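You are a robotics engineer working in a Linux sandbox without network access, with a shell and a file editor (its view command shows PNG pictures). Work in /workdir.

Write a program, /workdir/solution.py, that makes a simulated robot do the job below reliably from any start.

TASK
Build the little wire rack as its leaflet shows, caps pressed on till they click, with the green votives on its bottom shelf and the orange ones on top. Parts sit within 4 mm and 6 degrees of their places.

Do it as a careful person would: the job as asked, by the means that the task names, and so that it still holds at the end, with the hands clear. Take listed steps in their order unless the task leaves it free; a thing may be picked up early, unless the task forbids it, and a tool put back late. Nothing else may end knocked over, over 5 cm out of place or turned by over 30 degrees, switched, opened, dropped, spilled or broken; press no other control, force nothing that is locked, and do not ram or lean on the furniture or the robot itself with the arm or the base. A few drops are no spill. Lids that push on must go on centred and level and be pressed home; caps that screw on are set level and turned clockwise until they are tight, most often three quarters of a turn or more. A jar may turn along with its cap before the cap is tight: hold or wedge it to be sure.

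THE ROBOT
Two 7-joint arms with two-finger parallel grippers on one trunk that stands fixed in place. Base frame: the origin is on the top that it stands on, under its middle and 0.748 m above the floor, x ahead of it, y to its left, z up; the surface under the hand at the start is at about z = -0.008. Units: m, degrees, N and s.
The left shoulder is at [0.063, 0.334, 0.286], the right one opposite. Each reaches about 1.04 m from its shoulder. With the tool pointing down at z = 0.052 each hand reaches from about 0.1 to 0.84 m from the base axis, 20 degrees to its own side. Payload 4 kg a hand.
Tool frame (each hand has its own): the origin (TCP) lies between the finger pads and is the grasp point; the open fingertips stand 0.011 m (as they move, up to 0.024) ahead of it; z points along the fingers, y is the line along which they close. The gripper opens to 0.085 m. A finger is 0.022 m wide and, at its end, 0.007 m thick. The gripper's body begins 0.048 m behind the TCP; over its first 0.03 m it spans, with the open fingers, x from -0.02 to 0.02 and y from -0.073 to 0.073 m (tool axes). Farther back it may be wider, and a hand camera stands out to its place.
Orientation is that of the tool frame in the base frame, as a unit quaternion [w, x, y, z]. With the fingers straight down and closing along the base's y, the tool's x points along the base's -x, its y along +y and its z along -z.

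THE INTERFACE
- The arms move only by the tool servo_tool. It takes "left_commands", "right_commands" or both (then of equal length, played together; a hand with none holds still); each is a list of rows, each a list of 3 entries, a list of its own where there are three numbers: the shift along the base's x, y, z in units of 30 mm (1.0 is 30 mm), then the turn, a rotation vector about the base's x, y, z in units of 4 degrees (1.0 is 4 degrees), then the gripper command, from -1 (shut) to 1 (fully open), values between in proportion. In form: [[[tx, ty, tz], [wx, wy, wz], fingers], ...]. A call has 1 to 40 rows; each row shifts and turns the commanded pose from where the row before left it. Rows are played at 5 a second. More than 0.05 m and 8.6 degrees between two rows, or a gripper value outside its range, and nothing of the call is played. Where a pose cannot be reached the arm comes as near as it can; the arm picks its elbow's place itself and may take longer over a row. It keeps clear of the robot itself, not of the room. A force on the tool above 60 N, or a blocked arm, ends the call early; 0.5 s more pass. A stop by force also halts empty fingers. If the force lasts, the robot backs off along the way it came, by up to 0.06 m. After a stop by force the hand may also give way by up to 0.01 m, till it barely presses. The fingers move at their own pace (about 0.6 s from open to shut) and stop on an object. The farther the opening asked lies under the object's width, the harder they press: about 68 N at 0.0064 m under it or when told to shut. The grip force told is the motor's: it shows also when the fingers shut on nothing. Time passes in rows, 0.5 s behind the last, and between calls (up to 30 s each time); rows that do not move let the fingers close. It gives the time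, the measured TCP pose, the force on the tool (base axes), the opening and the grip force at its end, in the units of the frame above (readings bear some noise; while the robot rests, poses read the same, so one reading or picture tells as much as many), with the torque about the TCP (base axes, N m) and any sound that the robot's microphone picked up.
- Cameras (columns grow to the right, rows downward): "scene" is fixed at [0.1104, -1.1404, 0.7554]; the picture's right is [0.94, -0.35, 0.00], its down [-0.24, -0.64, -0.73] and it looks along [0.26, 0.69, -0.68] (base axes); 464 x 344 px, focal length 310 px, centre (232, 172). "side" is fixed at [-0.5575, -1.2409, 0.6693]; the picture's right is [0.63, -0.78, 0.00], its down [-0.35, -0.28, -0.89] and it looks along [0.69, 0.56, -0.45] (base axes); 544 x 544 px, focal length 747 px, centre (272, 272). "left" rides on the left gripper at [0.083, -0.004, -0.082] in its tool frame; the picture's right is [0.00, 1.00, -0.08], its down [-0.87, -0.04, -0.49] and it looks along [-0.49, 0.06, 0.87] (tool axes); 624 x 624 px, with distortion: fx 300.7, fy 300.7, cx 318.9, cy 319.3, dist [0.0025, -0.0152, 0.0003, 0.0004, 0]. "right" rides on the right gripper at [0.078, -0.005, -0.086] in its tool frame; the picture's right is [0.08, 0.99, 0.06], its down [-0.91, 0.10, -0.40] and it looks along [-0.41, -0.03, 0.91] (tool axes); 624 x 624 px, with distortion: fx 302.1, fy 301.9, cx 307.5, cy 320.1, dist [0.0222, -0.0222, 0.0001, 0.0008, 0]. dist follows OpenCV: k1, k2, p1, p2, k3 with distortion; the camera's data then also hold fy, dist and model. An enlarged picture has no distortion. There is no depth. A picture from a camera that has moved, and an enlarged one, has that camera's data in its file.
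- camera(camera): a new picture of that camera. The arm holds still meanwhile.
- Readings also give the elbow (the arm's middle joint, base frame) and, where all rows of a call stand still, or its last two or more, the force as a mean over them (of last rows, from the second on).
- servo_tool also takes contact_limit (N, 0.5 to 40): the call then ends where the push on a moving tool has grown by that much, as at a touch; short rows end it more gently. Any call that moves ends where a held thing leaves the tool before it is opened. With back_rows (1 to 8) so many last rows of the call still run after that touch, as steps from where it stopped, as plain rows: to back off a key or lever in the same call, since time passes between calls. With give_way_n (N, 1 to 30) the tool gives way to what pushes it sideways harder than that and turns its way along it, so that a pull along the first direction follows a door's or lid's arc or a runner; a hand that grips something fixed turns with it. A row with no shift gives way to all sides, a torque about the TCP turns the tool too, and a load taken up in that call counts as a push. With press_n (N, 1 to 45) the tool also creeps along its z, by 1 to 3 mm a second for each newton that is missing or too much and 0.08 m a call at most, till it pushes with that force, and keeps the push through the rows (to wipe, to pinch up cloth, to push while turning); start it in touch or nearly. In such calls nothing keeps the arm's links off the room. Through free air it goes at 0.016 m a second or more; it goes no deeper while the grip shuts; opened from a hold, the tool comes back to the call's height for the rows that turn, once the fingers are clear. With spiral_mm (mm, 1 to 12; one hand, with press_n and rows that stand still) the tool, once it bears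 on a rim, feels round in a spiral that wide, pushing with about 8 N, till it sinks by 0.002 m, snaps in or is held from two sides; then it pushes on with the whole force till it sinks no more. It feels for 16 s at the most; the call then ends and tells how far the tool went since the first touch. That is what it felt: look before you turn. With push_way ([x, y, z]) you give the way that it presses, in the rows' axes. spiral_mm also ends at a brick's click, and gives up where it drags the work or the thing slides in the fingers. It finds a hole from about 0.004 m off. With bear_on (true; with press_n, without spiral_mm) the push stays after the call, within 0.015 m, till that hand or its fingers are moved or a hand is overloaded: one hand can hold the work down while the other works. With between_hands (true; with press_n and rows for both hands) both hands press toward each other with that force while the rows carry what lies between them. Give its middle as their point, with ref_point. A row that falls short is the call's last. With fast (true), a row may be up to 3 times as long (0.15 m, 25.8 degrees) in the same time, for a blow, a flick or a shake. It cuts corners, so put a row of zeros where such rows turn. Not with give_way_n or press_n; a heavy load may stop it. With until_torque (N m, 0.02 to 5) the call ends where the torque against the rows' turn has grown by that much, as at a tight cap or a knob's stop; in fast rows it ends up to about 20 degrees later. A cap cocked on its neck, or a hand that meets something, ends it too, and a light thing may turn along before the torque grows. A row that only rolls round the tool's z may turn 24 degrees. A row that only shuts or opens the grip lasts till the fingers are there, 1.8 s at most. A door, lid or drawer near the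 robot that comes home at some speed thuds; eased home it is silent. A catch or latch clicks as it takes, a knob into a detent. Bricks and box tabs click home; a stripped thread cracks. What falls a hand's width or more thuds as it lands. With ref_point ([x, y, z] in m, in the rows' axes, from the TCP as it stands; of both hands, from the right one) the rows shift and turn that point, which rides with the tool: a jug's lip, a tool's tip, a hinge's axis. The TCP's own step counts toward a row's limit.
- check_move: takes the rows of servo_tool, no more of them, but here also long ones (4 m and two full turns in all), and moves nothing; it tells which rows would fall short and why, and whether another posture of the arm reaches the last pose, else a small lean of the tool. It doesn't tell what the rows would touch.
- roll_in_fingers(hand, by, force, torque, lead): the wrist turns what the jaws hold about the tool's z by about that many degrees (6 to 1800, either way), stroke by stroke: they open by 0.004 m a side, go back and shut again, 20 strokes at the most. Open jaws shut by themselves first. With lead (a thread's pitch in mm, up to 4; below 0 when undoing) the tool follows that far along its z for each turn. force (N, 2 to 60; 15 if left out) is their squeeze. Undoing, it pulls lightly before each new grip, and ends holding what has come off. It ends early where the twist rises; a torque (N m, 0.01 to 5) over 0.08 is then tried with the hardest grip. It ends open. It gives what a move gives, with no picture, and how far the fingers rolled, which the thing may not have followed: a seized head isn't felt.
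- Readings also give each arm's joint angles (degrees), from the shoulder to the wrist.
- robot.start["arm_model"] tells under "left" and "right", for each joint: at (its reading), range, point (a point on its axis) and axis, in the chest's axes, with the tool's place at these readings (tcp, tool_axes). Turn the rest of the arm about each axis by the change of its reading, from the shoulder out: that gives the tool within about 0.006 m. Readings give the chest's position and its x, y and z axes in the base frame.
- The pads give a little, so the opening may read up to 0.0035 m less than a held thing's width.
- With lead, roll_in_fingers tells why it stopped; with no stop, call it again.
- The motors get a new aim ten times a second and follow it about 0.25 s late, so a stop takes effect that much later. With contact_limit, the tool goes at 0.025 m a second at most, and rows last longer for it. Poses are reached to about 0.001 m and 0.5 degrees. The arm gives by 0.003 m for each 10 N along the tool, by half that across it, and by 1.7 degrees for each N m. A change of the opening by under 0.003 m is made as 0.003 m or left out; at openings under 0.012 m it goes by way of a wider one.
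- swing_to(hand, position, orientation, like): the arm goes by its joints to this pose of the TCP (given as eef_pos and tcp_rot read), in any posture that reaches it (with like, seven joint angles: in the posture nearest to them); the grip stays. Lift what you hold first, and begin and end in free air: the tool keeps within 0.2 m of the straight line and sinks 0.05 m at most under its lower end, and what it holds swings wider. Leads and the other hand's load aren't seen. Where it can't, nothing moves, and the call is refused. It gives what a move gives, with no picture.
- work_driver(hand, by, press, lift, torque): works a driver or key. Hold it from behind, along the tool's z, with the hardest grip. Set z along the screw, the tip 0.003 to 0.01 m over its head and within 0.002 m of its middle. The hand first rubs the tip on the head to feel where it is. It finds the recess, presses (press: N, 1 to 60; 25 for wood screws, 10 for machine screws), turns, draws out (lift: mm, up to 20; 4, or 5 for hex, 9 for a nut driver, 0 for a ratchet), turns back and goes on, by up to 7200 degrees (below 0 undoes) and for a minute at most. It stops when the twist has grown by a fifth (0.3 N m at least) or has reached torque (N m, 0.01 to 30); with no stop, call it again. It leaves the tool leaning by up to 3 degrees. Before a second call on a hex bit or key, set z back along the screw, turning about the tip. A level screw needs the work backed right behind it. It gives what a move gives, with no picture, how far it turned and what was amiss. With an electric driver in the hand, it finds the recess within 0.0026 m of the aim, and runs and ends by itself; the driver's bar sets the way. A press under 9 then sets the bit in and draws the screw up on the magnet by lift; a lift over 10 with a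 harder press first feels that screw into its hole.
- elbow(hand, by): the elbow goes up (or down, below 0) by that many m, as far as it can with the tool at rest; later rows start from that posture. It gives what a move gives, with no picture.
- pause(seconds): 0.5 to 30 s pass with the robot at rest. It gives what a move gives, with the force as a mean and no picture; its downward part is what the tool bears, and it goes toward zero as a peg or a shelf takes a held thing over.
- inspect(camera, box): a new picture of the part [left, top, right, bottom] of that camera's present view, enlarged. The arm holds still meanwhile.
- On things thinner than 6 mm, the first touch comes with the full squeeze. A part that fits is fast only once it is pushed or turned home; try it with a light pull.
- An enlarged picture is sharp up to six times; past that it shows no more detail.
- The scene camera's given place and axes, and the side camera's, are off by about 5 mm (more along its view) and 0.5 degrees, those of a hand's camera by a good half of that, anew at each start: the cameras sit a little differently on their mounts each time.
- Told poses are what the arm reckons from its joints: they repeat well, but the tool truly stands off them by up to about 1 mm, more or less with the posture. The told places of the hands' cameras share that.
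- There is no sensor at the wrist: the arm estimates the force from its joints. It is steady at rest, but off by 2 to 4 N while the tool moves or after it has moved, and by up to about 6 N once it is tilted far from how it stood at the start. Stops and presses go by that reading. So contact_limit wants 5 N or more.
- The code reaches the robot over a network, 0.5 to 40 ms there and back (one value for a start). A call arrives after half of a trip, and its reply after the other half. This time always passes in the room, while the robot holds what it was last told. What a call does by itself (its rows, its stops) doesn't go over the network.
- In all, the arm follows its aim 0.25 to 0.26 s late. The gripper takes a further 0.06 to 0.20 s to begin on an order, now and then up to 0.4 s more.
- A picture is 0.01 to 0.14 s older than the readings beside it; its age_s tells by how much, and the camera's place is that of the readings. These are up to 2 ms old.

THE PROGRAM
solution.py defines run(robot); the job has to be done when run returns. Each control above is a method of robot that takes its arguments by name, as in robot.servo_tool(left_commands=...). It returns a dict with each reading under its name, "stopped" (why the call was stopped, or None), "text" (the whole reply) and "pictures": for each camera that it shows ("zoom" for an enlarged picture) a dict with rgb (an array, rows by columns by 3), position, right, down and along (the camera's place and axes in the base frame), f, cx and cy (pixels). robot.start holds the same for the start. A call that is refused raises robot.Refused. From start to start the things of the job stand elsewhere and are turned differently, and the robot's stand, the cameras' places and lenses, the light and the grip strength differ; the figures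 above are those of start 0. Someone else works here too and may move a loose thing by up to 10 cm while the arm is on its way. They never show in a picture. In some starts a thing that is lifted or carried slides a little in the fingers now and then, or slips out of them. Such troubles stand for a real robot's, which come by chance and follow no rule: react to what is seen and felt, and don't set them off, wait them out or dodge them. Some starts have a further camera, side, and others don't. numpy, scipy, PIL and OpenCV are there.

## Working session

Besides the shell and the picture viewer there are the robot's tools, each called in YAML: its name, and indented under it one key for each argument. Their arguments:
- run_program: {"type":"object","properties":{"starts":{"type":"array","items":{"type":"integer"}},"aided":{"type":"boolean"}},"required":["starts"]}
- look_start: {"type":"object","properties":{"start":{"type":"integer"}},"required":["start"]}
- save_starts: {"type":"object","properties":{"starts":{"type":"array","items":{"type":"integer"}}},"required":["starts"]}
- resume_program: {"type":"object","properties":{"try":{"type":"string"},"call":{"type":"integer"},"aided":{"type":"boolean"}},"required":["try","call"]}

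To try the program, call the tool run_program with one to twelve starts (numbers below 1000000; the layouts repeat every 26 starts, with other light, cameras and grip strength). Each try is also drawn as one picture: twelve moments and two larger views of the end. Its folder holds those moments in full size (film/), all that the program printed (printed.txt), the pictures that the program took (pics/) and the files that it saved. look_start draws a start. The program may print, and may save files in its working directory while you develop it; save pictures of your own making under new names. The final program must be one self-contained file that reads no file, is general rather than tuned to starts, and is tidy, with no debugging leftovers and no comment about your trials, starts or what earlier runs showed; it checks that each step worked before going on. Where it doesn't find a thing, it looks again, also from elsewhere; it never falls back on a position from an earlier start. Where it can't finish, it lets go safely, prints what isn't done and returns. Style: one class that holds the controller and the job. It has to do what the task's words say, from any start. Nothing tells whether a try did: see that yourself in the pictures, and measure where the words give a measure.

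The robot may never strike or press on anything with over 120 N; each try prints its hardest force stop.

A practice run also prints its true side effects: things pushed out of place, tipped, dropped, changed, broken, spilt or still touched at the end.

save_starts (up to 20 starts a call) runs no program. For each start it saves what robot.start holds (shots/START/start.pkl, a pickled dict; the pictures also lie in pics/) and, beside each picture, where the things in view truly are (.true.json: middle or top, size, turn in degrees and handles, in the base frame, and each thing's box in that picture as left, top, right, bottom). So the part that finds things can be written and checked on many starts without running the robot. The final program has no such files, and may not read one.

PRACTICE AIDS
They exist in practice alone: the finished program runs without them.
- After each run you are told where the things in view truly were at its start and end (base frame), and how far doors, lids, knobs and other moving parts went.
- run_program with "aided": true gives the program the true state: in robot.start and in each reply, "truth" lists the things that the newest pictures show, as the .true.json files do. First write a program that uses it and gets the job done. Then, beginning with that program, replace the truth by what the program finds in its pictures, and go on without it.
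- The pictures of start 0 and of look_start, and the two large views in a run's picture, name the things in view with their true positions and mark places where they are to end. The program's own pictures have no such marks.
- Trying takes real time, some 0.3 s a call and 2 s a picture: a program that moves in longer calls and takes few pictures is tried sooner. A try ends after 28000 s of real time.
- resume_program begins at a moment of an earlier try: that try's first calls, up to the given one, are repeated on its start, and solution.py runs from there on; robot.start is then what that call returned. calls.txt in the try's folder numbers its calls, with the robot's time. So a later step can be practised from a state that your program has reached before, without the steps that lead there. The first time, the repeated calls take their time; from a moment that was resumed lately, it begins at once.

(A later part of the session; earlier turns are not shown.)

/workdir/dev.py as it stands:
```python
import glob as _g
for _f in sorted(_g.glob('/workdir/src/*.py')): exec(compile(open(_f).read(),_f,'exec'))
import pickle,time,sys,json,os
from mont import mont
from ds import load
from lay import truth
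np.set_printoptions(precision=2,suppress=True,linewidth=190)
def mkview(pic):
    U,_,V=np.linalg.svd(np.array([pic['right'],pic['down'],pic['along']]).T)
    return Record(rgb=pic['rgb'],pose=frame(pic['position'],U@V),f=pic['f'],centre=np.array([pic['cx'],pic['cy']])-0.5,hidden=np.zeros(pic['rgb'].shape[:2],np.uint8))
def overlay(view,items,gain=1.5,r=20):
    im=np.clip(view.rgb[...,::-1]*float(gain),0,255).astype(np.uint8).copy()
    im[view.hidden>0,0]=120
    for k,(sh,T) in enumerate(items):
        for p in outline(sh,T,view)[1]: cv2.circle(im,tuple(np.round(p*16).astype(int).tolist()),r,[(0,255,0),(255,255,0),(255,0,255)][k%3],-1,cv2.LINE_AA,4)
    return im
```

run_program:
  starts: [85,86,87,88,89,90,91,92,93,94,95,96]

```text
start 85: the program ran to its end; ended at 999 s after 749 calls; force stops 0; side effects: none; picture: runs/023_start85/film.png
truly, at the start (base frame, m): footed wire shelf middle [0.351, -0.315, 0.018], turned -88.0 degrees; long post middle [0.514, -0.476, 0.076], turned -172.0 degrees; long post middle [0.503, -0.241, 0.076], turned -23.0 degrees; long post middle [0.46, -0.414, 0.076], turned -163.0 degrees; long post middle [0.515, -0.439, 0.076], turned 89.0 degrees; small wire shelf middle [0.27, -0.023, 0.007], turned -88.0 degrees; short post middle [0.473, -0.454, 0.062], turned 30.0 degrees; short post middle [0.529, -0.209, 0.062], turned 62.0 degrees; short post middle [0.474, -0.211, 0.062], turned 179.0 degrees; short post middle [0.474, -0.249, 0.062], turned -11.0 degrees; small wire shelf middle [0.216, -0.582, 0.007], turned 28.0 degrees; guard rail middle [0.537, -0.587, 0.027], turned 102.0 degrees; guard rail middle [0.496, -0.595, 0.027], turned 102.0 degrees; green votive middle [0.418, -0.125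, 0.025], turned -86.0 degrees; green votive middle [0.457, 0.071, 0.025], turned -56.0 degrees; orange votive middle [0.521, -0.139, 0.025], turned -96.0 degrees
truly, at the end (base frame, m): footed wire shelf middle [0.351, -0.315, 0.018], turned -88.0 degrees; long post middle [0.29, -0.209, 0.083], turned -126.0 degrees; long post middle [0.297, -0.425, 0.083], turned -50.0 degrees; long post middle [0.412, -0.422, 0.083], turned -162.0 degrees; long post middle [0.405, -0.205, 0.083], turned 121.0 degrees; small wire shelf middle [0.351, -0.315, 0.203], turned -88.0 degrees; short post middle [0.412, -0.422, 0.177], turned 32.0 degrees; short post middle [0.406, -0.205, 0.177], turned 64.0 degrees; short post middle [0.297, -0.425, 0.177], turned 136.0 degrees; short post middle [0.29, -0.209, 0.177], turned 5.0 degrees; small wire shelf middle [0.352, -0.315, 0.122], turned 92.0 degrees; guard rail middle [0.417, -0.313, 0.222], turned 92.0 degrees; guard rail middle [0.286, -0.317, 0.222], turned 92.0 degrees; green votive middle [0.351, -0.278, 0.046], turned -110.0 degrees; green votive middle [0.352, -0.352, 0.046], turned -99.0 degrees; orange votive middle [0.35, -0.278, 0.236], turned -140.0 degrees
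Setback: a shelf slipped out of the fingers; looking again.
The rack is built and stocked.

start 86: the program ran to its end; ended at 1023 s after 754 calls; force stops 0; side effects: none; picture: runs/023_start86/film.png
truly, at the start (base frame, m): footed wire shelf middle [0.363, -0.423, 0.01], turned -87.0 degrees; long post middle [0.509, -0.478, 0.064], turned -1.0 degrees; long post middle [0.468, -0.355, 0.064], turned -18.0 degrees; long post middle [0.5, -0.356, 0.064], turned 13.0 degrees; long post middle [0.492, -0.515, 0.064], turned 93.0 degrees; small wire shelf middle [0.22, -0.192, 0.0], turned -111.0 degrees; short post middle [0.514, -0.533, 0.05], turned 41.0 degrees; short post middle [0.521, -0.31, 0.05], turned -19.0 degrees; short post middle [0.455, -0.305, 0.05], turned 10.0 degrees; short post middle [0.473, -0.495, 0.05], turned 100.0 degrees; small wire shelf middle [0.364, -0.705, 0.0], turned -91.0 degrees; guard rail middle [0.568, -0.673, 0.019], turned 100.0 degrees; guard rail middle [0.531, -0.68, 0.019], turned 100.0 degrees; green votive middle [0.373, -0.279, 0.017], turned -76.0 degrees; green votive middle [0.506, -0.201, 0.017], turned -110.0 degrees; orange votive middle [0.546, -0.02, 0.017], turned -12.0 degrees
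truly, at the end (base frame, m): footed wire shelf middle [0.363, -0.423, 0.01], turned -87.0 degrees; long post middle [0.305, -0.328, 0.069], turned 17.0 degrees; long post middle [0.41, -0.322, 0.069], turned -15.0 degrees; long post middle [0.421, -0.518, 0.069], turned -14.0 degrees; long post middle [0.316, -0.524, 0.069], turned 80.0 degrees; small wire shelf middle [0.364, -0.423, 0.178], turned 93.0 degrees; short post middle [0.41, -0.322, 0.155], turned 58.0 degrees; short post middle [0.421, -0.518, 0.155], turned -46.0 degrees; short post middle [0.316, -0.524, 0.155], turned -33.0 degrees; short post middle [0.305, -0.328, 0.155], turned 119.0 degrees; small wire shelf middle [0.363, -0.423, 0.105], turned -87.0 degrees; guard rail middle [0.305, -0.426, 0.195], turned 93.0 degrees; guard rail middle [0.422, -0.42, 0.195], turned 94.0 degrees; green votive middle [0.361, -0.389, 0.036], turned 122.0 degrees; green votive middle [0.365, -0.456, 0.036], turned -151.0 degrees; orange votive middle [0.366, -0.456, 0.208], turned -69.0 degrees
Setback: the fingers got no hold on a cap; looking again.
The rack is built and stocked.

start 87: the program ran to its end; ended at 990 s after 697 calls; force stops 0; side effects: none; picture: runs/023_start87/film.png
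truly, at the start (base frame, m): footed wire shelf middle [0.205, 0.06, 0.008], turned -93.0 degrees; long post middle [0.484, 0.152, 0.064], turned 112.0 degrees; long post middle [0.435, 0.177, 0.064], turned 51.0 degrees; long post middle [0.468, -0.093, 0.064], turned 125.0 degrees; long post middle [0.435, -0.098, 0.064], turned 19.0 degrees; small wire shelf middle [0.267, 0.333, -0.002], turned -72.0 degrees; short post middle [0.431, -0.051, 0.05], turned 91.0 degrees; short post middle [0.479, 0.186, 0.05], turned 51.0 degrees; short post middle [0.47, -0.058, 0.05], turned 64.0 degrees; short post middle [0.463, 0.127, 0.05], turned 52.0 degrees; small wire shelf middle [0.265, -0.237, -0.002], turned -97.0 degrees; guard rail middle [0.545, -0.237, 0.017], turned 97.0 degrees; guard rail middle [0.506, -0.242, 0.017], turned 97.0 degrees; green votive middle [0.409, 0.328, 0.016], turned -100.0 degrees; green votive middle [0.417, 0.401, 0.016], turned -177.0 degrees; orange votive middle [0.484, 0.033, 0.016], turned -69.0 degrees
truly, at the end (base frame, m): footed wire shelf middle [0.206, 0.061, 0.008], turned -93.0 degrees; long post middle [0.266, 0.16, 0.07], turned 109.0 degrees; long post middle [0.156, 0.166, 0.07], turned 18.0 degrees; long post middle [0.255, -0.045, 0.07], turned 107.0 degrees; long post middle [0.145, -0.039, 0.07], turned -14.0 degrees; small wire shelf middle [0.206, 0.06, 0.184], turned 87.0 degrees; short post middle [0.255, -0.045, 0.16], turned 73.0 degrees; short post middle [0.266, 0.16, 0.16], turned 34.0 degrees; short post middle [0.145, -0.04, 0.16], turned 31.0 degrees; short post middle [0.157, 0.166, 0.16], turned 18.0 degrees; small wire shelf middle [0.206, 0.06, 0.108], turned -93.0 degrees; guard rail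 middle [0.267, 0.056, 0.202], turned 87.0 degrees; guard rail middle [0.144, 0.063, 0.202], turned 87.0 degrees; green votive middle [0.205, 0.026, 0.035], turned -163.0 degrees; green votive middle [0.209, 0.096, 0.035], turned 121.0 degrees; orange votive middle [0.207, 0.097, 0.216], turned -42.0 degrees
The rack is built and stocked.

start 88: the program ran to its end; ended at 1030 s after 735 calls; force stops 0; side effects: none; picture: runs/023_start88/film.png
truly, at the start (base frame, m): footed wire shelf middle [0.209, -0.279, 0.009], turned 95.0 degrees; long post middle [0.465, -0.385, 0.068], turned 127.0 degrees; long post middle [0.456, -0.344, 0.068], turned -69.0 degrees; long post middle [0.419, -0.349, 0.068], turned -143.0 degrees; long post middle [0.443, -0.403, 0.068], turned -148.0 degrees; small wire shelf middle [0.218, 0.014, -0.002], turned -179.0 degrees; short post middle [0.495, -0.199, 0.053], turned -111.0 degrees; short post middle [0.484, -0.165, 0.053], turned -60.0 degrees; short post middle [0.45, -0.174, 0.053], turned 165.0 degrees; short post middle [0.435, -0.212, 0.053], turned 156.0 degrees; small wire shelf middle [0.203, -0.531, -0.002], turned 5.0 degrees; guard rail middle [0.42, -0.541, 0.018], turned 88.0 degrees; guard rail middle [0.379, -0.539, 0.018], turned 88.0 degrees; green votive middle [0.417, 0.026, 0.017], turned 105.0 degrees; green votive middle [0.477, -0.017, 0.017], turned 36.0 degrees; orange votive middle [0.604, 0.043, 0.017], turned 43.0 degrees
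truly, at the end (base frame, m): footed wire shelf middle [0.209, -0.279, 0.009], turned 95.0 degrees; long post middle [0.142, -0.176, 0.074], turned 145.0 degrees; long post middle [0.257, -0.166, 0.074], turned -18.0 degrees; long post middle [0.276, -0.381, 0.074], turned -150.0 degrees; long post middle [0.161, -0.392, 0.074], turned -173.0 degrees; small wire shelf middle [0.209, -0.279, 0.114], turned -85.0 degrees; short post middle [0.161, -0.392, 0.169], turned -167.0 degrees; short post middle [0.142, -0.176, 0.169], turned -25.0 degrees; short post middle [0.276, -0.381, 0.169], turned 125.0 degrees; short post middle [0.257, -0.166, 0.169], turned 175.0 degrees; small wire shelf middle [0.209, -0.279, 0.194], turned 95.0 degrees; guard rail middle [0.273, -0.273, 0.213], turned 96.0 degrees; guard rail middle [0.145, -0.286, 0.213], turned -85.0 degrees; green votive middle [0.204, -0.244, 0.038], turned 62.0 degrees; green votive middle [0.211, -0.317, 0.038], turned -5.0 degrees; orange votive middle [0.212, -0.317, 0.227], turned 17.0 degrees
The rack is built and stocked.

start 89: the program ran to its end; ended at 1185 s after 1008 calls; force stops 0; side effects: none; picture: runs/023_start89/film.png
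truly, at the start (base frame, m): footed wire shelf middle [0.328, -0.03, 0.016], turned -94.0 degrees; long post middle [0.515, -0.153, 0.076], turned 92.0 degrees; long post middle [0.509, 0.068, 0.076], turned 15.0 degrees; long post middle [0.492, -0.088, 0.076], turned -147.0 degrees; long post middle [0.486, -0.134, 0.076], turned -154.0 degrees; small wire shelf middle [0.243, 0.264, 0.005], turned -87.0 degrees; short post middle [0.504, 0.028, 0.061], turned -140.0 degrees; short post middle [0.474, 0.06, 0.061], turned 42.0 degrees; short post middle [0.537, -0.101, 0.061], turned -137.0 degrees; short post middle [0.471, 0.011, 0.061], turned -132.0 degrees; small wire shelf middle [0.24, -0.254, 0.005], turned -177.0 degrees; guard rail middle [0.473, -0.331, 0.025], turned 102.0 degrees; guard rail middle [0.432, -0.339, 0.025], turned 102.0 degrees; green votive middle [0.393, 0.398, 0.024], turned -71.0 degrees; green votive middle [0.378, 0.248, 0.024], turned -84.0 degrees; orange votive middle [0.408, 0.166, 0.024], turned -47.0 degrees
truly, at the end (base frame, m): footed wire shelf middle [0.327, -0.03, 0.016], turned -93.0 degrees; long post middle [0.262, -0.136, 0.082], turned 74.0 degrees; long post middle [0.393, 0.076, 0.082], turned 11.0 degrees; long post middle [0.275, 0.083, 0.082], turned -151.0 degrees; long post middle [0.379, -0.143, 0.082], turned -157.0 degrees; small wire shelf middle [0.328, -0.03, 0.204], turned -93.0 degrees; short post middle [0.379, -0.143, 0.178], turned -143.0 degrees; short post middle [0.262, -0.136, 0.178], turned 39.0 degrees; short post middle [0.275, 0.083, 0.178], turned -95.0 degrees; short post middle [0.393, 0.076, 0.178], turned -120.0 degrees; small wire shelf middle [0.328, -0.029, 0.122],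 turned -93.0 degrees; guard rail middle [0.394, -0.033, 0.223], turned 87.0 degrees; guard rail middle [0.262, -0.026, 0.223], turned -93.0 degrees; green votive middle [0.325, -0.069, 0.045], turned -134.0 degrees; green votive middle [0.329, 0.007, 0.045], turned -117.0 degrees; orange votive middle [0.325, -0.068, 0.237], turned -51.0 degrees
Setback: a votive is not where it should be; looking again.
The rack is built and stocked.

start 90: the program ran to its end; ended at 1000 s after 685 calls; force stops 0; side effects: none; picture: runs/023_start90/film.png
truly, at the start (base frame, m): footed wire shelf middle [0.237, -0.386, 0.01], turned 92.0 degrees; long post middle [0.523, -0.343, 0.066], turned -34.0 degrees; long post middle [0.5, -0.507, 0.066], turned 41.0 degrees; long post middle [0.475, -0.371, 0.066], turned -9.0 degrees; long post middle [0.458, -0.348, 0.066], turned 160.0 degrees; small wire shelf middle [0.188, -0.09, 0.0], turned -168.0 degrees; short post middle [0.507, -0.552, 0.052], turned 41.0 degrees; short post middle [0.485, -0.318, 0.052], turned -111.0 degrees; short post middle [0.532, -0.506, 0.052], turned -74.0 degrees; short post middle [0.549, -0.532, 0.052], turned -86.0 degrees; small wire shelf middle [0.343, -0.673, 0.0], turned -92.0 degrees; guard rail middle [0.505, -0.687, 0.019], turned 100.0 degrees; guard rail middle [0.467, -0.694, 0.019], turned 100.0 degrees; green votive middle [0.382, -0.374, 0.018], turned 135.0 degrees; green votive middle [0.462, -0.079, 0.018], turned -123.0 degrees; orange votive middle [0.612, -0.056, 0.018], turned 174.0 degrees
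truly, at the end (base frame, m): footed wire shelf middle [0.236, -0.386, 0.01], turned 92.0 degrees; long post middle [0.178, -0.285, 0.072], turned -17.0 degrees; long post middle [0.185, -0.49, 0.072], turned 13.0 degrees; long post middle [0.287, -0.281, 0.072], turned 6.0 degrees; long post middle [0.295, -0.486, 0.072], turned 132.0 degrees; small wire shelf middle [0.237, -0.386, 0.11], turned 92.0 degrees; short post middle [0.185, -0.49, 0.162], turned 13.0 degrees; short post middle [0.178, -0.285, 0.162], turned -94.0 degrees; short post middle [0.295, -0.486, 0.162], turned -86.0 degrees; short post middle [0.288, -0.281, 0.162], turned -54.0 degrees; small wire shelf middle [0.237, -0.386, 0.186], turned -88.0 degrees; guard rail middle [0.176, -0.388, 0.204], turned 92.0 degrees; guard rail middle [0.299, -0.383, 0.204], turned 92.0 degrees; green votive middle [0.236, -0.421, 0.037], turned 122.0 degrees; green votive middle [0.234, -0.352, 0.037], turned -149.0 degrees; orange votive middle [0.236, -0.349, 0.217], turned 146.0 degrees
The rack is built and stocked.

start 91: the program ran to its end; ended at 1044 s after 737 calls; force stops 0; side effects: none; picture: runs/023_start91/film.png
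truly, at the start (base frame, m): footed wire shelf middle [0.209, -0.026, 0.016], turned 84.0 degrees; long post middle [0.449, 0.067, 0.076], turned -129.0 degrees; long post middle [0.446, 0.017, 0.076], turned 51.0 degrees; long post middle [0.359, -0.179, 0.076], turned -56.0 degrees; long post middle [0.361, -0.228, 0.076], turned 98.0 degrees; small wire shelf middle [0.245, 0.208, 0.006], turned 171.0 degrees; short post middle [0.473, 0.085, 0.061], turned -68.0 degrees; short post middle [0.397, -0.165, 0.061], turned -6.0 degrees; short post middle [0.418, -0.209, 0.061], turned -110.0 degrees; short post middle [0.472, 0.043, 0.061], turned 55.0 degrees; small wire shelf middle [0.195, -0.304, 0.006], turned -94.0 degrees; guard rail middle [0.511, -0.311, 0.026], turned 83.0 degrees; guard rail middle [0.47, -0.306, 0.026], turned 83.0 degrees; green votive middle [0.475, 0.266, 0.024], turned -129.0 degrees; green votive middle [0.436, -0.082, 0.024], turned -155.0 degrees; orange votive middle [0.562, 0.26, 0.024], turned 12.0 degrees
truly, at the end (base frame, m): footed wire shelf middle [0.209, -0.027, 0.016], turned 84.0 degrees; long post middle [0.279, 0.075, 0.082], turned -150.0 degrees; long post middle [0.139, -0.129, 0.082], turned 13.0 degrees; long post middle [0.163, 0.088, 0.082], turned -63.0 degrees; long post middle [0.254, -0.142, 0.082], turned 91.0 degrees; small wire shelf middle [0.209, -0.026, 0.203], turned 84.0 degrees; short post middle [0.163, 0.088, 0.177], turned -105.0 degrees; short post middle [0.254, -0.142, 0.177], turned -13.0 degrees; short post middle [0.279, 0.076, 0.177], turned -101.0 degrees; short post middle [0.139, -0.128, 0.177], turned 4.0 degrees; small wire shelf middle [0.209, -0.027, 0.122], turned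 -96.0 degrees; guard rail middle [0.272, -0.033, 0.222], turned 84.0 degrees; guard rail middle [0.144, -0.018, 0.222], turned 84.0 degrees; green votive middle [0.204, -0.066, 0.045], turned 165.0 degrees; green votive middle [0.212, 0.009, 0.045], turned -177.0 degrees; orange votive middle [0.205, -0.065, 0.236], turned -54.0 degrees
The rack is built and stocked.

start 92: the program ran to its end; ended at 971 s after 717 calls; force stops 0; side effects: none; picture: runs/023_start92/film.png
truly, at the start (base frame, m): footed wire shelf middle [0.32, -0.33, 0.01], turned -91.0 degrees; long post middle [0.485, -0.266, 0.069], turned -149.0 degrees; long post middle [0.474, -0.386, 0.069], turned 70.0 degrees; long post middle [0.454, -0.358, 0.069], turned -38.0 degrees; long post middle [0.492, -0.209, 0.069], turned -2.0 degrees; small wire shelf middle [0.302, -0.058, -0.001], turned -89.0 degrees; short post middle [0.51, -0.247, 0.054], turned 0.0 degrees; short post middle [0.496, -0.41, 0.054], turned 154.0 degrees; short post middle [0.499, -0.354, 0.054], turned -32.0 degrees; short post middle [0.449, -0.245, 0.054], turned -109.0 degrees; small wire shelf middle [0.236, -0.592, -0.001], turned 125.0 degrees; guard rail middle [0.454, -0.568, 0.019], turned 96.0 degrees; guard rail middle [0.413, -0.572, 0.019], turned 96.0 degrees; green votive middle [0.606, 0.026, 0.018], turned -77.0 degrees; green votive middle [0.496, 0.056, 0.018], turned -152.0 degrees; orange votive middle [0.445, -0.042, 0.018], turned -94.0 degrees
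truly, at the end (base frame, m): footed wire shelf middle [0.32, -0.33, 0.01], turned -91.0 degrees; long post middle [0.38, -0.222, 0.075], turned -135.0 degrees; long post middle [0.261, -0.438, 0.075], turned 54.0 degrees; long post middle [0.377, -0.439, 0.075], turned -54.0 degrees; long post middle [0.264, -0.22, 0.075], turned -18.0 degrees; small wire shelf middle [0.321, -0.33, 0.196], turned -91.0 degrees; short post middle [0.377, -0.439, 0.17], turned -31.0 degrees; short post middle [0.261, -0.438, 0.17], turned 139.0 degrees; short post middle [0.264, -0.22, 0.17], turned -2.0 degrees; short post middle [0.379, -0.222, 0.17], turned -109.0 degrees; small wire shelf middle [0.32, -0.33, 0.115], turned -91.0 degrees; guard rail middle [0.386, -0.331, 0.215], turned 89.0 degrees; guard rail middle [0.255, -0.329, 0.215], turned 89.0 degrees; green votive middle [0.319, -0.367, 0.038], turned -107.0 degrees; green votive middle [0.322, -0.293, 0.038], turned 177.0 degrees; orange votive middle [0.321, -0.293, 0.229], turned -124.0 degrees
The rack is built and stocked.

start 93: the program ran to its end; ended at 1041 s after 741 calls; force stops 0; side effects: none; picture: runs/023_start93/film.png
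truly, at the start (base frame, m): footed wire shelf middle [0.223, -0.355, 0.017], turned -98.0 degrees; long post middle [0.418, -0.471, 0.071], turned 46.0 degrees; long post middle [0.429, -0.44, 0.071], turned 37.0 degrees; long post middle [0.391, -0.418, 0.071], turned 10.0 degrees; long post middle [0.378, -0.222, 0.071], turned -156.0 degrees; small wire shelf middle [0.203, -0.011, 0.007], turned 167.0 degrees; short post middle [0.435, -0.27, 0.057], turned 169.0 degrees; short post middle [0.42, -0.238, 0.057], turned 143.0 degrees; short post middle [0.387, -0.449, 0.057], turned 147.0 degrees; short post middle [0.394, -0.286, 0.057], turned -19.0 degrees; small wire shelf middle [0.249, -0.646, 0.007], turned -97.0 degrees; guard rail middle [0.441, -0.677, 0.025], turned 79.0 degrees; guard rail middle [0.403, -0.67, 0.025], turned 79.0 degrees; green votive middle [0.385, 0.028, 0.024], turned -88.0 degrees; green votive middle [0.159, -0.183, 0.024], turned -20.0 degrees; orange votive middle [0.441, -0.122, 0.024], turned 100.0 degrees
truly, at the end (base frame, m): footed wire shelf middle [0.223, -0.356, 0.017], turned -98.0 degrees; long post middle [0.29, -0.265, 0.076], turned 83.0 degrees; long post middle [0.261, -0.463, 0.076], turned 14.0 degrees; long post middle [0.156, -0.447, 0.076], turned -88.0 degrees; long post middle [0.185, -0.25, 0.076], turned -179.0 degrees; small wire shelf middle [0.223, -0.356, 0.187], turned 82.0 degrees; short post middle [0.185, -0.25, 0.164], turned -169.0 degrees; short post middle [0.156, -0.447, 0.164], turned 76.0 degrees; short post middle [0.261, -0.463, 0.164], turned 138.0 degrees; short post middle [0.29, -0.266, 0.164], turned -12.0 degrees; small wire shelf middle [0.223, -0.356, 0.113], turned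 -98.0 degrees; guard rail middle [0.282, -0.364, 0.205], turned 82.0 degrees; guard rail middle [0.164, -0.347, 0.205], turned 81.0 degrees; green votive middle [0.228, -0.323, 0.043], turned -127.0 degrees; green votive middle [0.218, -0.391, 0.043], turned 1.0 degrees; orange votive middle [0.228, -0.323, 0.218], turned 77.0 degrees
The rack is built and stocked.

start 94: the program ran to its end; ended at 1150 s after 823 calls; force stops 0; side effects: none; picture: runs/023_start94/film.png
truly, at the start (base frame, m): footed wire shelf middle [0.293, -0.43, 0.009], turned -93.0 degrees; long post middle [0.462, -0.533, 0.066], turned -88.0 degrees; long post middle [0.415, -0.354, 0.066], turned -53.0 degrees; long post middle [0.445, -0.31, 0.066], turned -116.0 degrees; long post middle [0.416, -0.523, 0.066], turned 19.0 degrees; small wire shelf middle [0.228, -0.115, -0.002], turned -78.0 degrees; short post middle [0.466, -0.33, 0.052], turned -40.0 degrees; short post middle [0.443, -0.483, 0.052], turned 171.0 degrees; short post middle [0.469, -0.5, 0.052], turned 43.0 degrees; short post middle [0.407, -0.317, 0.052], turned -12.0 degrees; small wire shelf middle [0.059, -0.627, -0.002], turned -5.0 degrees; guard rail middle [0.401, -0.69, 0.018], turned 72.0 degrees; guard rail middle [0.362, -0.678, 0.018], turned 72.0 degrees; green votive middle [0.374, -0.236, 0.017], turned -63.0 degrees; green votive middle [0.453, -0.175, 0.017], turned 103.0 degrees; orange votive middle [0.473, -0.027, 0.017], turned -132.0 degrees
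truly, at the end (base frame, m): footed wire shelf middle [0.293, -0.433, 0.009], turned -94.0 degrees; long post middle [0.356, -0.331, 0.073], turned -62.0 degrees; long post middle [0.244, -0.324, 0.073], turned -41.0 degrees; long post middle [0.229, -0.535, 0.073], turned -165.0 degrees; long post middle [0.342, -0.542, 0.073], turned 15.0 degrees; small wire shelf middle [0.293, -0.433, 0.19], turned 86.0 degrees; short post middle [0.342, -0.542, 0.165], turned -74.0 degrees; short post middle [0.244, -0.324, 0.165], turned -164.0 degrees; short post middle [0.356, -0.331, 0.165], turned 69.0 degrees; short post middle [0.229, -0.535, 0.165], turned -61.0 degrees; small wire shelf middle [0.293, -0.433, 0.111], turned 86.0 degrees; guard rail middle [0.23, -0.428, 0.208], turned 86.0 degrees; guard rail middle [0.356, -0.436, 0.208], turned 86.0 degrees; green votive middle [0.295, -0.398, 0.037], turned -127.0 degrees; green votive middle [0.29, -0.471, 0.037], turned 54.0 degrees; orange votive middle [0.291, -0.471, 0.222], turned 163.0 degrees
Setback: a votive is not where it should be; looking again.
The rack is built and stocked.

start 95: the program ran to its end; ended at 1061 s after 765 calls; force stops 0; side effects: none; picture: runs/023_start95/film.png
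truly, at the start (base frame, m): footed wire shelf middle [0.24, -0.069, 0.015], turned -96.0 degrees; long post middle [0.439, -0.02, 0.073], turned 3.0 degrees; long post middle [0.475, -0.041, 0.073], turned 156.0 degrees; long post middle [0.419, -0.095, 0.073], turned 152.0 degrees; long post middle [0.403, -0.125, 0.073], turned 48.0 degrees; small wire shelf middle [0.25, 0.212, 0.004], turned -134.0 degrees; short post middle [0.467, -0.12, 0.058], turned -144.0 degrees; short post middle [0.491, -0.011, 0.058], turned 69.0 degrees; short post middle [0.466, 0.012, 0.058], turned 115.0 degrees; short post middle [0.467, -0.153, 0.058], turned 26.0 degrees; small wire shelf middle [0.194, -0.345, 0.004], turned -93.0 degrees; guard rail middle [0.474, -0.404, 0.024], turned 77.0 degrees; guard rail middle [0.435, -0.395, 0.024], turned 77.0 degrees; green votive middle [0.534, 0.265, 0.022], turned -115.0 degrees; green votive middle [0.433, 0.227, 0.022], turned 122.0 degrees; orange votive middle [0.538, 0.167, 0.022], turned 88.0 degrees
truly, at the end (base frame, m): footed wire shelf middle [0.24, -0.07, 0.015], turned -96.0 degrees; long post middle [0.285, -0.182, 0.079], turned -18.0 degrees; long post middle [0.308, 0.03, 0.079], turned 150.0 degrees; long post middle [0.172, -0.17, 0.079], turned 131.0 degrees; long post middle [0.195, 0.043, 0.079], turned 42.0 degrees; small wire shelf middle [0.24, -0.07, 0.197], turned -96.0 degrees; short post middle [0.285, -0.182, 0.172], turned -164.0 degrees; short post middle [0.308, 0.03, 0.172], turned 62.0 degrees; short post middle [0.195, 0.043, 0.172], turned 94.0 degrees; short post middle [0.172, -0.17, 0.172], turned 4.0 degrees; small wire shelf middle [0.24, -0.07, 0.118], turned -96.0 degrees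; guard rail middle [0.303, -0.076, 0.216], turned 84.0 degrees; guard rail middle [0.175, -0.062, 0.216], turned 84.0 degrees; green votive middle [0.237, -0.108, 0.043], turned 179.0 degrees; green votive middle [0.245, -0.035, 0.043], turned 71.0 degrees; orange votive middle [0.244, -0.033, 0.23], turned 97.0 degrees
Setback: a shelf is not where it should be; looking again.
The rack is built and stocked.

start 96: the program ran to its end; ended at 1099 s after 902 calls; force stops 0; side effects: none; picture: runs/023_start96/film.png
truly, at the start (base frame, m): footed wire shelf middle [0.225, -0.308, 0.012], turned -102.0 degrees; long post middle [0.358, -0.255, 0.065], turned -177.0 degrees; long post middle [0.381, -0.534, 0.065], turned 39.0 degrees; long post middle [0.344, -0.49, 0.065], turned -101.0 degrees; long post middle [0.357, -0.314, 0.065], turned -4.0 degrees; small wire shelf middle [0.191, -0.104, 0.002], turned -8.0 degrees; short post middle [0.37, -0.287, 0.052], turned 167.0 degrees; short post middle [0.387, -0.242, 0.052], turned 178.0 degrees; short post middle [0.415, -0.478, 0.052], turned -55.0 degrees; short post middle [0.371, -0.506, 0.052], turned 44.0 degrees; small wire shelf middle [0.206, -0.604, 0.002], turned 70.0 degrees; guard rail middle [0.42, -0.661, 0.02], turned 78.0 degrees; guard rail middle [0.384, -0.653, 0.02], turned 78.0 degrees; green votive middle [0.398, -0.399, 0.019], turned 53.0 degrees; green votive middle [0.409, 0.006, 0.019], turned 14.0 degrees; orange votive middle [0.278, 0.042, 0.019], turned -84.0 degrees
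truly, at the end (base frame, m): footed wire shelf middle [0.224, -0.308, 0.012], turned -102.0 degrees; long post middle [0.192, -0.202, 0.071], turned 171.0 degrees; long post middle [0.153, -0.394, 0.071], turned 58.0 degrees; long post middle [0.255, -0.415, 0.071], turned -98.0 degrees; long post middle [0.295, -0.223, 0.071], turned 14.0 degrees; small wire shelf middle [0.224, -0.308, 0.18], turned -102.0 degrees; short post middle [0.295, -0.222, 0.157], turned -175.0 degrees; short post middle [0.255, -0.415, 0.157], turned 137.0 degrees; short post middle [0.192, -0.202, 0.157], turned 8.0 degrees; short post middle [0.152, -0.394, 0.157], turned 32.0 degrees; small wire shelf middle [0.224, -0.308, 0.107], turned -102.0 degrees; guard rail middle [0.42, -0.661, 0.02], turned 78.0 degrees; guard rail middle [0.384, -0.653, 0.02], turned 78.0 degrees; green votive middle [0.217, -0.34, 0.038], turned 45.0 degrees; green votive middle [0.231, -0.276, 0.038], turned -12.0 degrees; orange votive middle [0.541, -0.145, 0.019], turned 139.0 degrees
Setback: a cap slipped out of the fingers; looking again.
Setback: a cap is not where it should be; looking again.
Stopped: no cap is to be seen where a hand can take it.
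Not done: 1 x cap not fitted, 2 x rail not fitted, 2 x orange votive not fitted.
```

View /workdir/runs/023_start96/film.png

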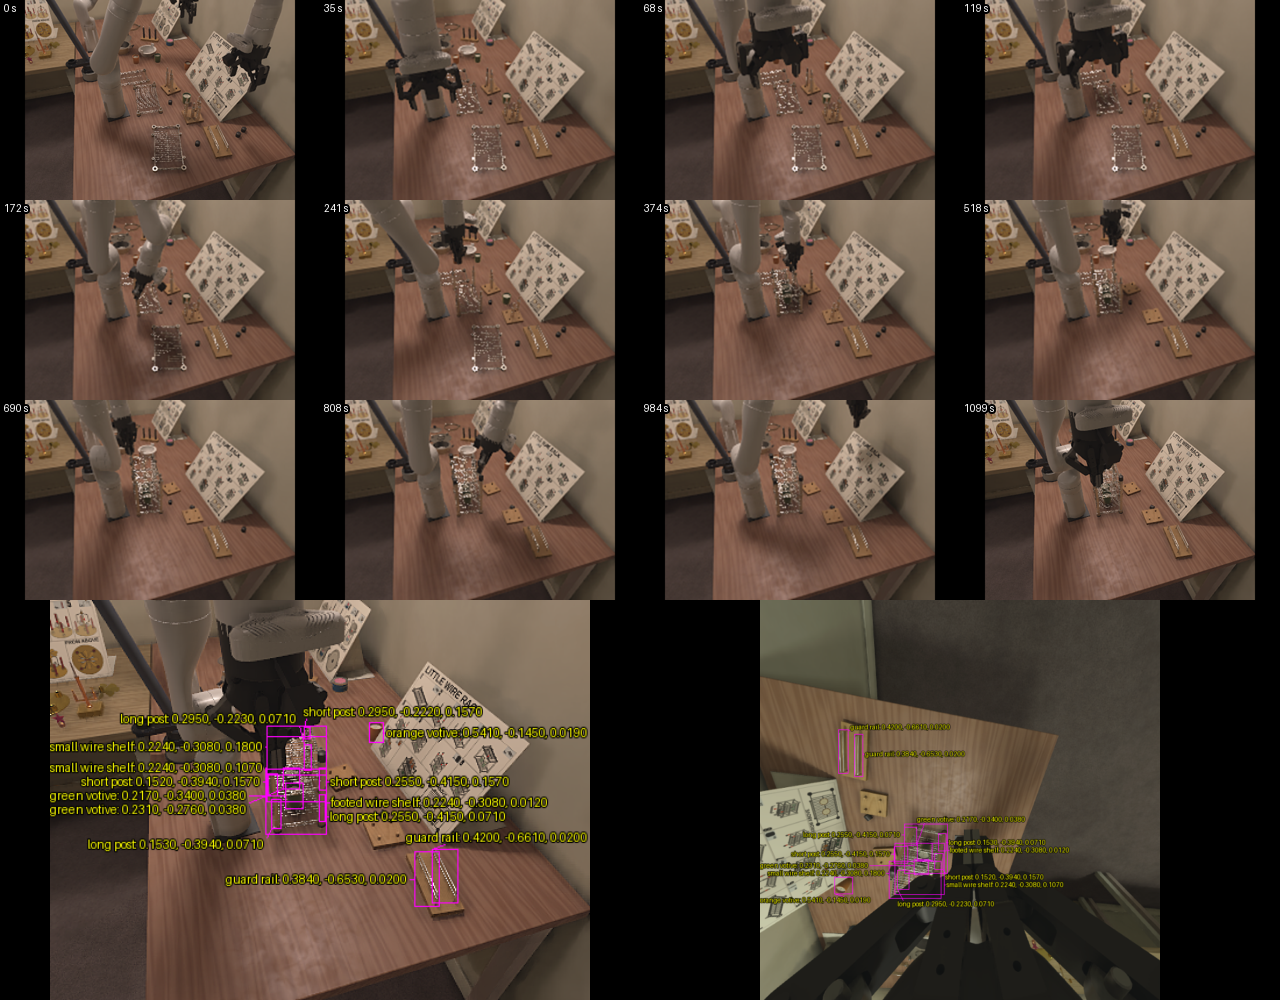

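```bash
cd /workdir && rm -rf src_v4 && cp -r src src_v4 && cp solution.py final_v4.py; ls runs/023_start96 runs/023_start96/film; wc -l runs/023_start96/calls.txt; sed -n '1,3p' runs/023_start96/calls.txt | cut -c1-300; grep -n -i -E "left the|slip|thud|leaves" runs/023_start96/calls.txt | cut -c1-300 | head; df -h /workdir | tail -1
```

```text
runs/023_start96:
calls.txt
film
film.png
pics
printed.txt
solution.py

runs/023_start96/film:
00_0s.png
01_35s.png
02_68s.png
03_119s.png
04_172s.png
05_241s.png
06_374s.png
07_518s.png
08_690s.png
09_808s.png
10_984s.png
11_1099s.png
902 runs/023_start96/calls.txt
1 2.6 s servo_tool
2 5.1 s servo_tool
3 5.8 s servo_tool
/dev/vda        252G   16G   66G  20% /
```

```bash
cd /workdir && cat r4.py; ls runs/023_start96/pics | wc -l; ls runs/023_start96/pics | tail -4; awk '{k=$4; if(k!=p){printf "%s:%s(%ds) ", $1, substr(k,1,3), $2}; p=k}' runs/023_start96/calls.txt | tr ' ' '\n' | awk -F: '$1>500' | tr '\n' ' '
```

```text
# mosaic of the scan that ends at a call, with the state after it:  r4.py run:call ...
from dd import *
def scan_at(r,c,n=4): return scans(r,c-12*n-6,c)[-n:]
if __name__=='__main__':
  ims=[]
  for a in sys.argv[1:]:
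    r,c,*xy=a.split(':');c=int(c);V=scan_at(r,c);S=state(r,c);m=np.array(xy,float)*MM if xy else np.mean([v.pose[:2,3] for v in V],0);A=np.r_[m-.22,m+.22];im=mosaic(V,A,S.table+.012,.0008)[:550,:550].copy()
    for l in open(rdir(r)+'/log.txt'):
        if l.startswith(f'{c}|') and 'CAND' in l:
            for t in eval(l[l.index('['):l.index(']')+1]): cv2.putText(im,'.'+t[0],((np.array(t[1:3])*MM-A[:2])/.0008).astype(int).tolist(),0,.6,(0,255,255),2)
    cv2.putText(im,a,(3,20),0,.6,(255,255,0),2);ims.append(im)
  sheet(ims,min(3,len(ims)),550)
790
954_zoom.json
954_zoom.png
955_zoom.json
955_zoom.png
506:ser(655s) 507:swi(657s) 508:ser(659s) 509:ins(659s) 513:ser(661s) 514:swi(664s) 516:ser(668s) 517:ins(668s) 518:ser(670s) 523:swi(681s) 525:ser(685s) 526:ins(685s) 528:ser(686s) 545:swi(720s) 547:ser(728s) 548:ins(728s) 549:ser(729s) 554:swi(739s) 556:ser(743s) 557:ins(743s) 559:ser(744s) 576:swi(777s) 577:ser(779s) 578:ins(779s) 579:ser(781s) 584:swi(790s) 585:ser(791s) 586:ins(791s) 588:ser(793s) 606:swi(824s) 607:ser(825s) 608:ins(825s) 614:ser(826s) 615:swi(829s) 616:ser(830s) 617:ins(830s) 623:ser(831s) 624:swi(834s) 625:ser(835s) 626:ins(835s) 632:ser(836s) 633:swi(839s) 634:ser(840s) 635:ins(840s) 641:ser(841s) 642:swi(843s) 643:ser(844s) 644:ins(844s) 650:ser(845s) 651:swi(847s) 652:ser(848s) 653:ins(848s) 659:ser(849s) 660:swi(851s) 661:ser(852s) 662:ins(852s) 668:ser(853s) 669:swi(855s) 670:ser(856s) 671:ins(856s) 677:ser(857s) 678:swi(860s) 680:ser(864s) 682:swi(868s) 683:ser(869s) 684:ins(869s) 690:ser(870s) 691:swi(872s) 692:ser(873s) 693:ins(873s) 699:ser(874s) 700:swi(876s) 701:ser(877s) 702:ins(877s) 708:ser(878s) 709:swi(880s) 710:ser(881s) 711:ins(881s) 717:ser(912s) 718:swi(915s) 720:ser(919s) 722:swi(923s) 724:ser(927s) 725:ins(927s) 729:ser(928s) 730:swi(931s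) 731:ser(933s) 732:ins(933s) 733:ser(934s) 734:swi(939s) 735:ser(940s) 736:ins(940s) 742:ser(941s) 743:swi(943s) 744:ser(944s) 745:ins(944s) 751:ser(945s) 752:swi(948s) 753:ser(949s) 754:ins(949s) 760:ser(950s) 761:swi(952s) 762:ser(953s) 763:ins(953s) 769:ser(984s) 770:swi(986s) 771:ser(988s) 772:ins(988s) 776:ser(988s) 777:swi(990s) 778:ser(991s) 779:ins(991s) 785:ser(992s) 786:swi(995s) 787:ser(996s) 788:ins(996s) 794:ser(997s) 795:swi(1001s) 796:ser(1002s) 797:ins(1002s) 803:ser(1003s) 804:swi(1005s) 805:ser(1007s) 806:ins(1007s) 812:ser(1008s) 813:swi(1010s) 814:ser(1011s) 815:ins(1011s) 821:ser(1012s) 822:swi(1014s) 823:ser(1015s) 824:ins(1015s) 830:ser(1016s) 831:swi(1018s) 832:ser(1019s) 833:ins(1019s) 839:ser(1020s) 840:swi(1022s) 841:ser(1023s) 842:ins(1023s) 848:ser(1024s) 849:swi(1028s) 851:ser(1032s) 853:swi(1035s) 854:ser(1036s) 855:ins(1036s) 861:ser(1037s) 862:swi(1039s) 863:ser(1040s) 864:ins(1040s) 870:ser(1041s) 871:swi(1043s) 872:ser(1044s) 873:ins(1044s) 879:ser(1045s) 880:swi(1047s) 881:ser(1048s) 882:ins(1048s) 888:ser(1079s) 889:swi(1082s) 890:ser(1084s) 892:swi(1087s) 894:ser(1091s) 895:ins(1091s) 899:ser(1092s) 900:swi(1095s) 902:ser(1099s) 
```

View /workdir/runs/023_start96/film/10_984s.png

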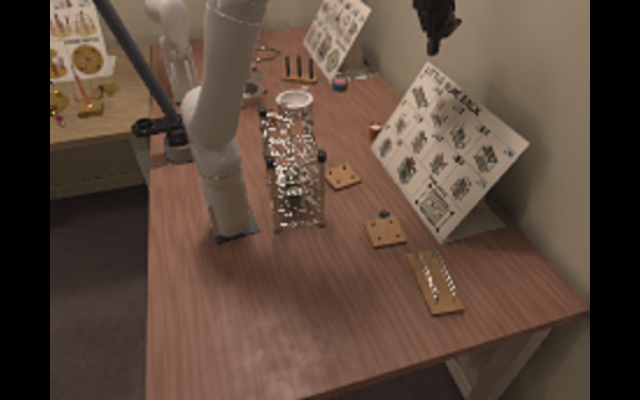

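```bash
cd /workdir && cat dd.py; cat rp.py | head -40; awk '{k=$4; if(k!=p){printf "%s:%s(%ds) ", $1, substr(k,1,3), $2}; p=k}' runs/023_start96/calls.txt | tr ' ' '\n' | awk -F: '$1>380 && $1<507' | tr '\n' ' '; sed -n '586,607p' runs/023_start96/calls.txt | tr '\n' ';'
```

```text
from rp import *
DS=[1,3,4,6,8,10,13,16,18,20,22,24]
def scans(r,lo,hi):
    S=state(r);C=[c for c in picno(r) if lo<c<=hi];groups=[]
    for c in C:
        if groups and groups[-1][-1]==c-1: groups[-1].append(c)
        else: groups.append([c])
    L={int(l.split('|')[0]):l for l in open(rdir(r)+'/log.txt') if re.match(r'\d+\|\d+     s',l)};V=[]
    for g in groups:
        if len(g)<6: continue
        l=L[g[0]-1];h=S.hands[l.split()[2]=='l'];w=float(re.search(r' w ([\d.]+) ',l)[1])*MM
        V.append(stitched([pview(r,c,h,w) for c in g[-6:]]))
    return V
def dropset(n,old=True):
    r=f'019_start{n}';T=open(rdir(r)+'/log.txt').read();a,b=(int(re.search(f'PICS{i} (\\d+)',T)[1]) for i in (0,1))
    return state(r),old and scans(r,0,a)[:12],scans(r,b,9999),pickle.load(open(rdir(r)+'/truth.pkl','rb'))
def mosaic(V,area,z,grain=.001):
    im=np.zeros((*map_size(area,grain),3),np.uint8);best=np.full(im.shape[:2],9.);v_,u_=np.indices(best.shape)
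    for v in V:
        if f:=laid_flat(v,area,z,grain):
            w,rgb,seen=f;d=np.hypot(area[0]+u_[w]*grain-v.pose[0,3],area[1]+v_[w]*grain-v.pose[1,3])+9*(seen==0);m=d<best[w];im[w][m]=rgb[m];best[w][m]=d[m]
    return np.clip(im[...,::-1]*(130/np.median(im.max(2))),0,255).astype(np.uint8)
if __name__=='__main__':
    ims=[]
    for n in DS:
        S,_,V,T=dropset(n,0);c=S.rack.pose[:3,3];ims.append(mosaic(V,np.array([.1,c[1]-.36,.66,c[1]+.44]),S.table+.012,.0008))
    print([t for t in T if 'post' in t['name']][2])
    for k in (0,1): cv2.imwrite(f'v/d{k}.png',np.vstack([np.hstack([cv2.resize(i,(620,886),interpolation=cv2.INTER_AREA) for i in ims[6*k+j:6*k+j+3]]) for j in (0,3)]))

def show(p,V,i=0,text=''):
    v=best_views(V,apply(p.pose,p.kind.middle))[i];c=project(v,apply(p.pose,p.kind.middle));h=max(p.kind.size*2700,40);z=150/h
    w=Record(rgb=cv2.warpAffine(v.rgb,np.c_[z*np.eye(2),150-z*c],(300,300),flags=cv2.INTER_CUBIC),pose=v.pose,f=v.f*z,centre=v.centre*z+150-z*c,hidden=np.zeros((300,300),np.uint8))
    im=overlay(w,[(p.kind.sparse,p.pose)],150/np.percentile(w.rgb.max(2),70),18);cv2.putText(im,'%s %.2f %d'%(text,p.match,tilt_of(p.pose)/DEG),(3,20),0,.7,(0,255,255),2)
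    a,b=project(w,apply(p.pose,[p.kind.middle,2*p.kind.middle])).astype(int).tolist();cv2.arrowedLine(im,a,b,(0,0,255),2);return im
def sheet(ims,cols=8,size=235):
    ims=[cv2.resize(i,(size,size),interpolation=cv2.INTER_AREA) for i in ims];ims+=[ims[0]*0]*(-len(ims)%cols)
    cv2.imwrite('v/a.png',np.vstack([np.hstack(ims[i:i+cols]) for i in range(0,len(ims),cols)]))
# replay helpers: views and feel cases of a run
from dev import *
import glob,re,types
sys.modules.setdefault('solution',sys.modules['dev'])
def rdir(r): return f'/workdir/runs/{r}'
def state(r,call=10**9):
    n=max([k for k in (int(os.path.basename(f)[:-4]) for f in glob.glob(rdir(r)+'/st/*.pkl')) if k<=call]);S=Record(**pickle.load(open(f'{rdir(r)}/st/{n}.pkl','rb')));S.kit=make_kit(S.scale);return S
import functools
@functools.cache
def picno(r):
    C=[int(l.split()[0]) for l in open(rdir(r)+'/calls.txt') if 'inspect' in l]
    return dict(zip(C,sorted(int(os.path.basename(f).split('_')[0]) for f in glob.glob(rdir(r)+'/pics/*_zoom.png'))))
def pview(r,n,hand,width):
    n=picno(r)[n]
    j=json.load(open(f'{rdir(r)}/pics/{n:03d}_zoom.json'));rgb=cv2.imread(f'{rdir(r)}/pics/{n:03d}_zoom.png')[...,::-1].copy()
    hand.tool=RackBuilder.camera_pose(j)@inverse(hand.told_mount);hand.width=width
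    return make_view(hand,rgb,j['f'],(j['cx']-.5,j['cy']-.5))
def feels(r):
    for l in open(rdir(r)+'/log.txt'):
        if m:=re.search(r'PLAN (.*) (right|left) .*tilt (\d+)',l): name,h,tilt=m[1],m[2],int(m[3]);first=True
        if m:=re.search(r' w ([\d.]+) ',l): w=float(m[1])*MM
        if 'M feel' in l and first and name!='shelf':
            first=False;c=int(l.split('|')[0]);S=state(r,c);hand=S.hands[h=='left'];v=pview(r,c,hand,w);k=S.kit[name]
            G=[g for g in k.grips if abs(180-tilt_of(g.pose)/DEG-tilt)<1]
            g=max(G,key=lambda g:(s.match if (s:=sight(v,k.held[0],hand.tool@inverse(g.pose),3*MM)) else 0))
            yield Record(run=r,call=c,view=v,kind=k,hold=inverse(g.pose),tool=hand.tool,tilt=tilt,line=l)
383:ins(488s) 384:ser(489s) 385:swi(491s) 386:ser(492s) 387:ins(492s) 388:ser(494s) 393:swi(502s) 394:ser(504s) 395:ins(504s) 397:ser(505s) 403:ins(517s) 404:ser(518s) 405:swi(520s) 406:ser(521s) 407:ins(521s) 411:ser(522s) 412:swi(525s) 413:ser(527s) 414:ins(527s) 418:ser(528s) 419:swi(535s) 420:ser(537s) 421:ins(537s) 426:ser(539s) 431:swi(549s) 433:ser(553s) 434:ins(553s) 438:ser(555s) 445:swi(574s) 446:ser(575s) 447:ins(575s) 451:ser(576s) 452:swi(577s) 453:ser(578s) 454:ins(578s) 458:ser(582s) 459:swi(587s) 460:ser(589s) 461:ins(589s) 462:ser(591s) 467:swi(601s) 468:ser(603s) 471:swi(609s) 472:ser(610s) 473:ins(610s) 479:ser(611s) 480:swi(614s) 481:ser(615s) 482:ins(615s) 488:ser(616s) 489:swi(618s) 490:ser(619s) 491:ins(619s) 497:ser(620s) 498:swi(623s) 499:ser(624s) 500:ins(624s) 506:ser(655s) 586 791.5 s inspect;587 791.6 s inspect;588 793.1 s servo_tool;589 795.5 s servo_tool;590 797.0 s servo_tool;591 800.9 s servo_tool;592 802.2 s servo_tool;593 804.7 s servo_tool;594 806.2 s servo_tool;595 808.2 s servo_tool;596 809.3 s servo_tool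;597 811.2 s servo_tool;598 812.1 s servo_tool;599 813.1 s servo_tool;600 814.0 s servo_tool;601 814.9 s servo_tool;602 815.8 s servo_tool;603 817.2 s servo_tool;604 819.5 s servo_tool;605 823.2 s servo_tool;606 824.5 s swing_to;607 825.7 s servo_tool;
```

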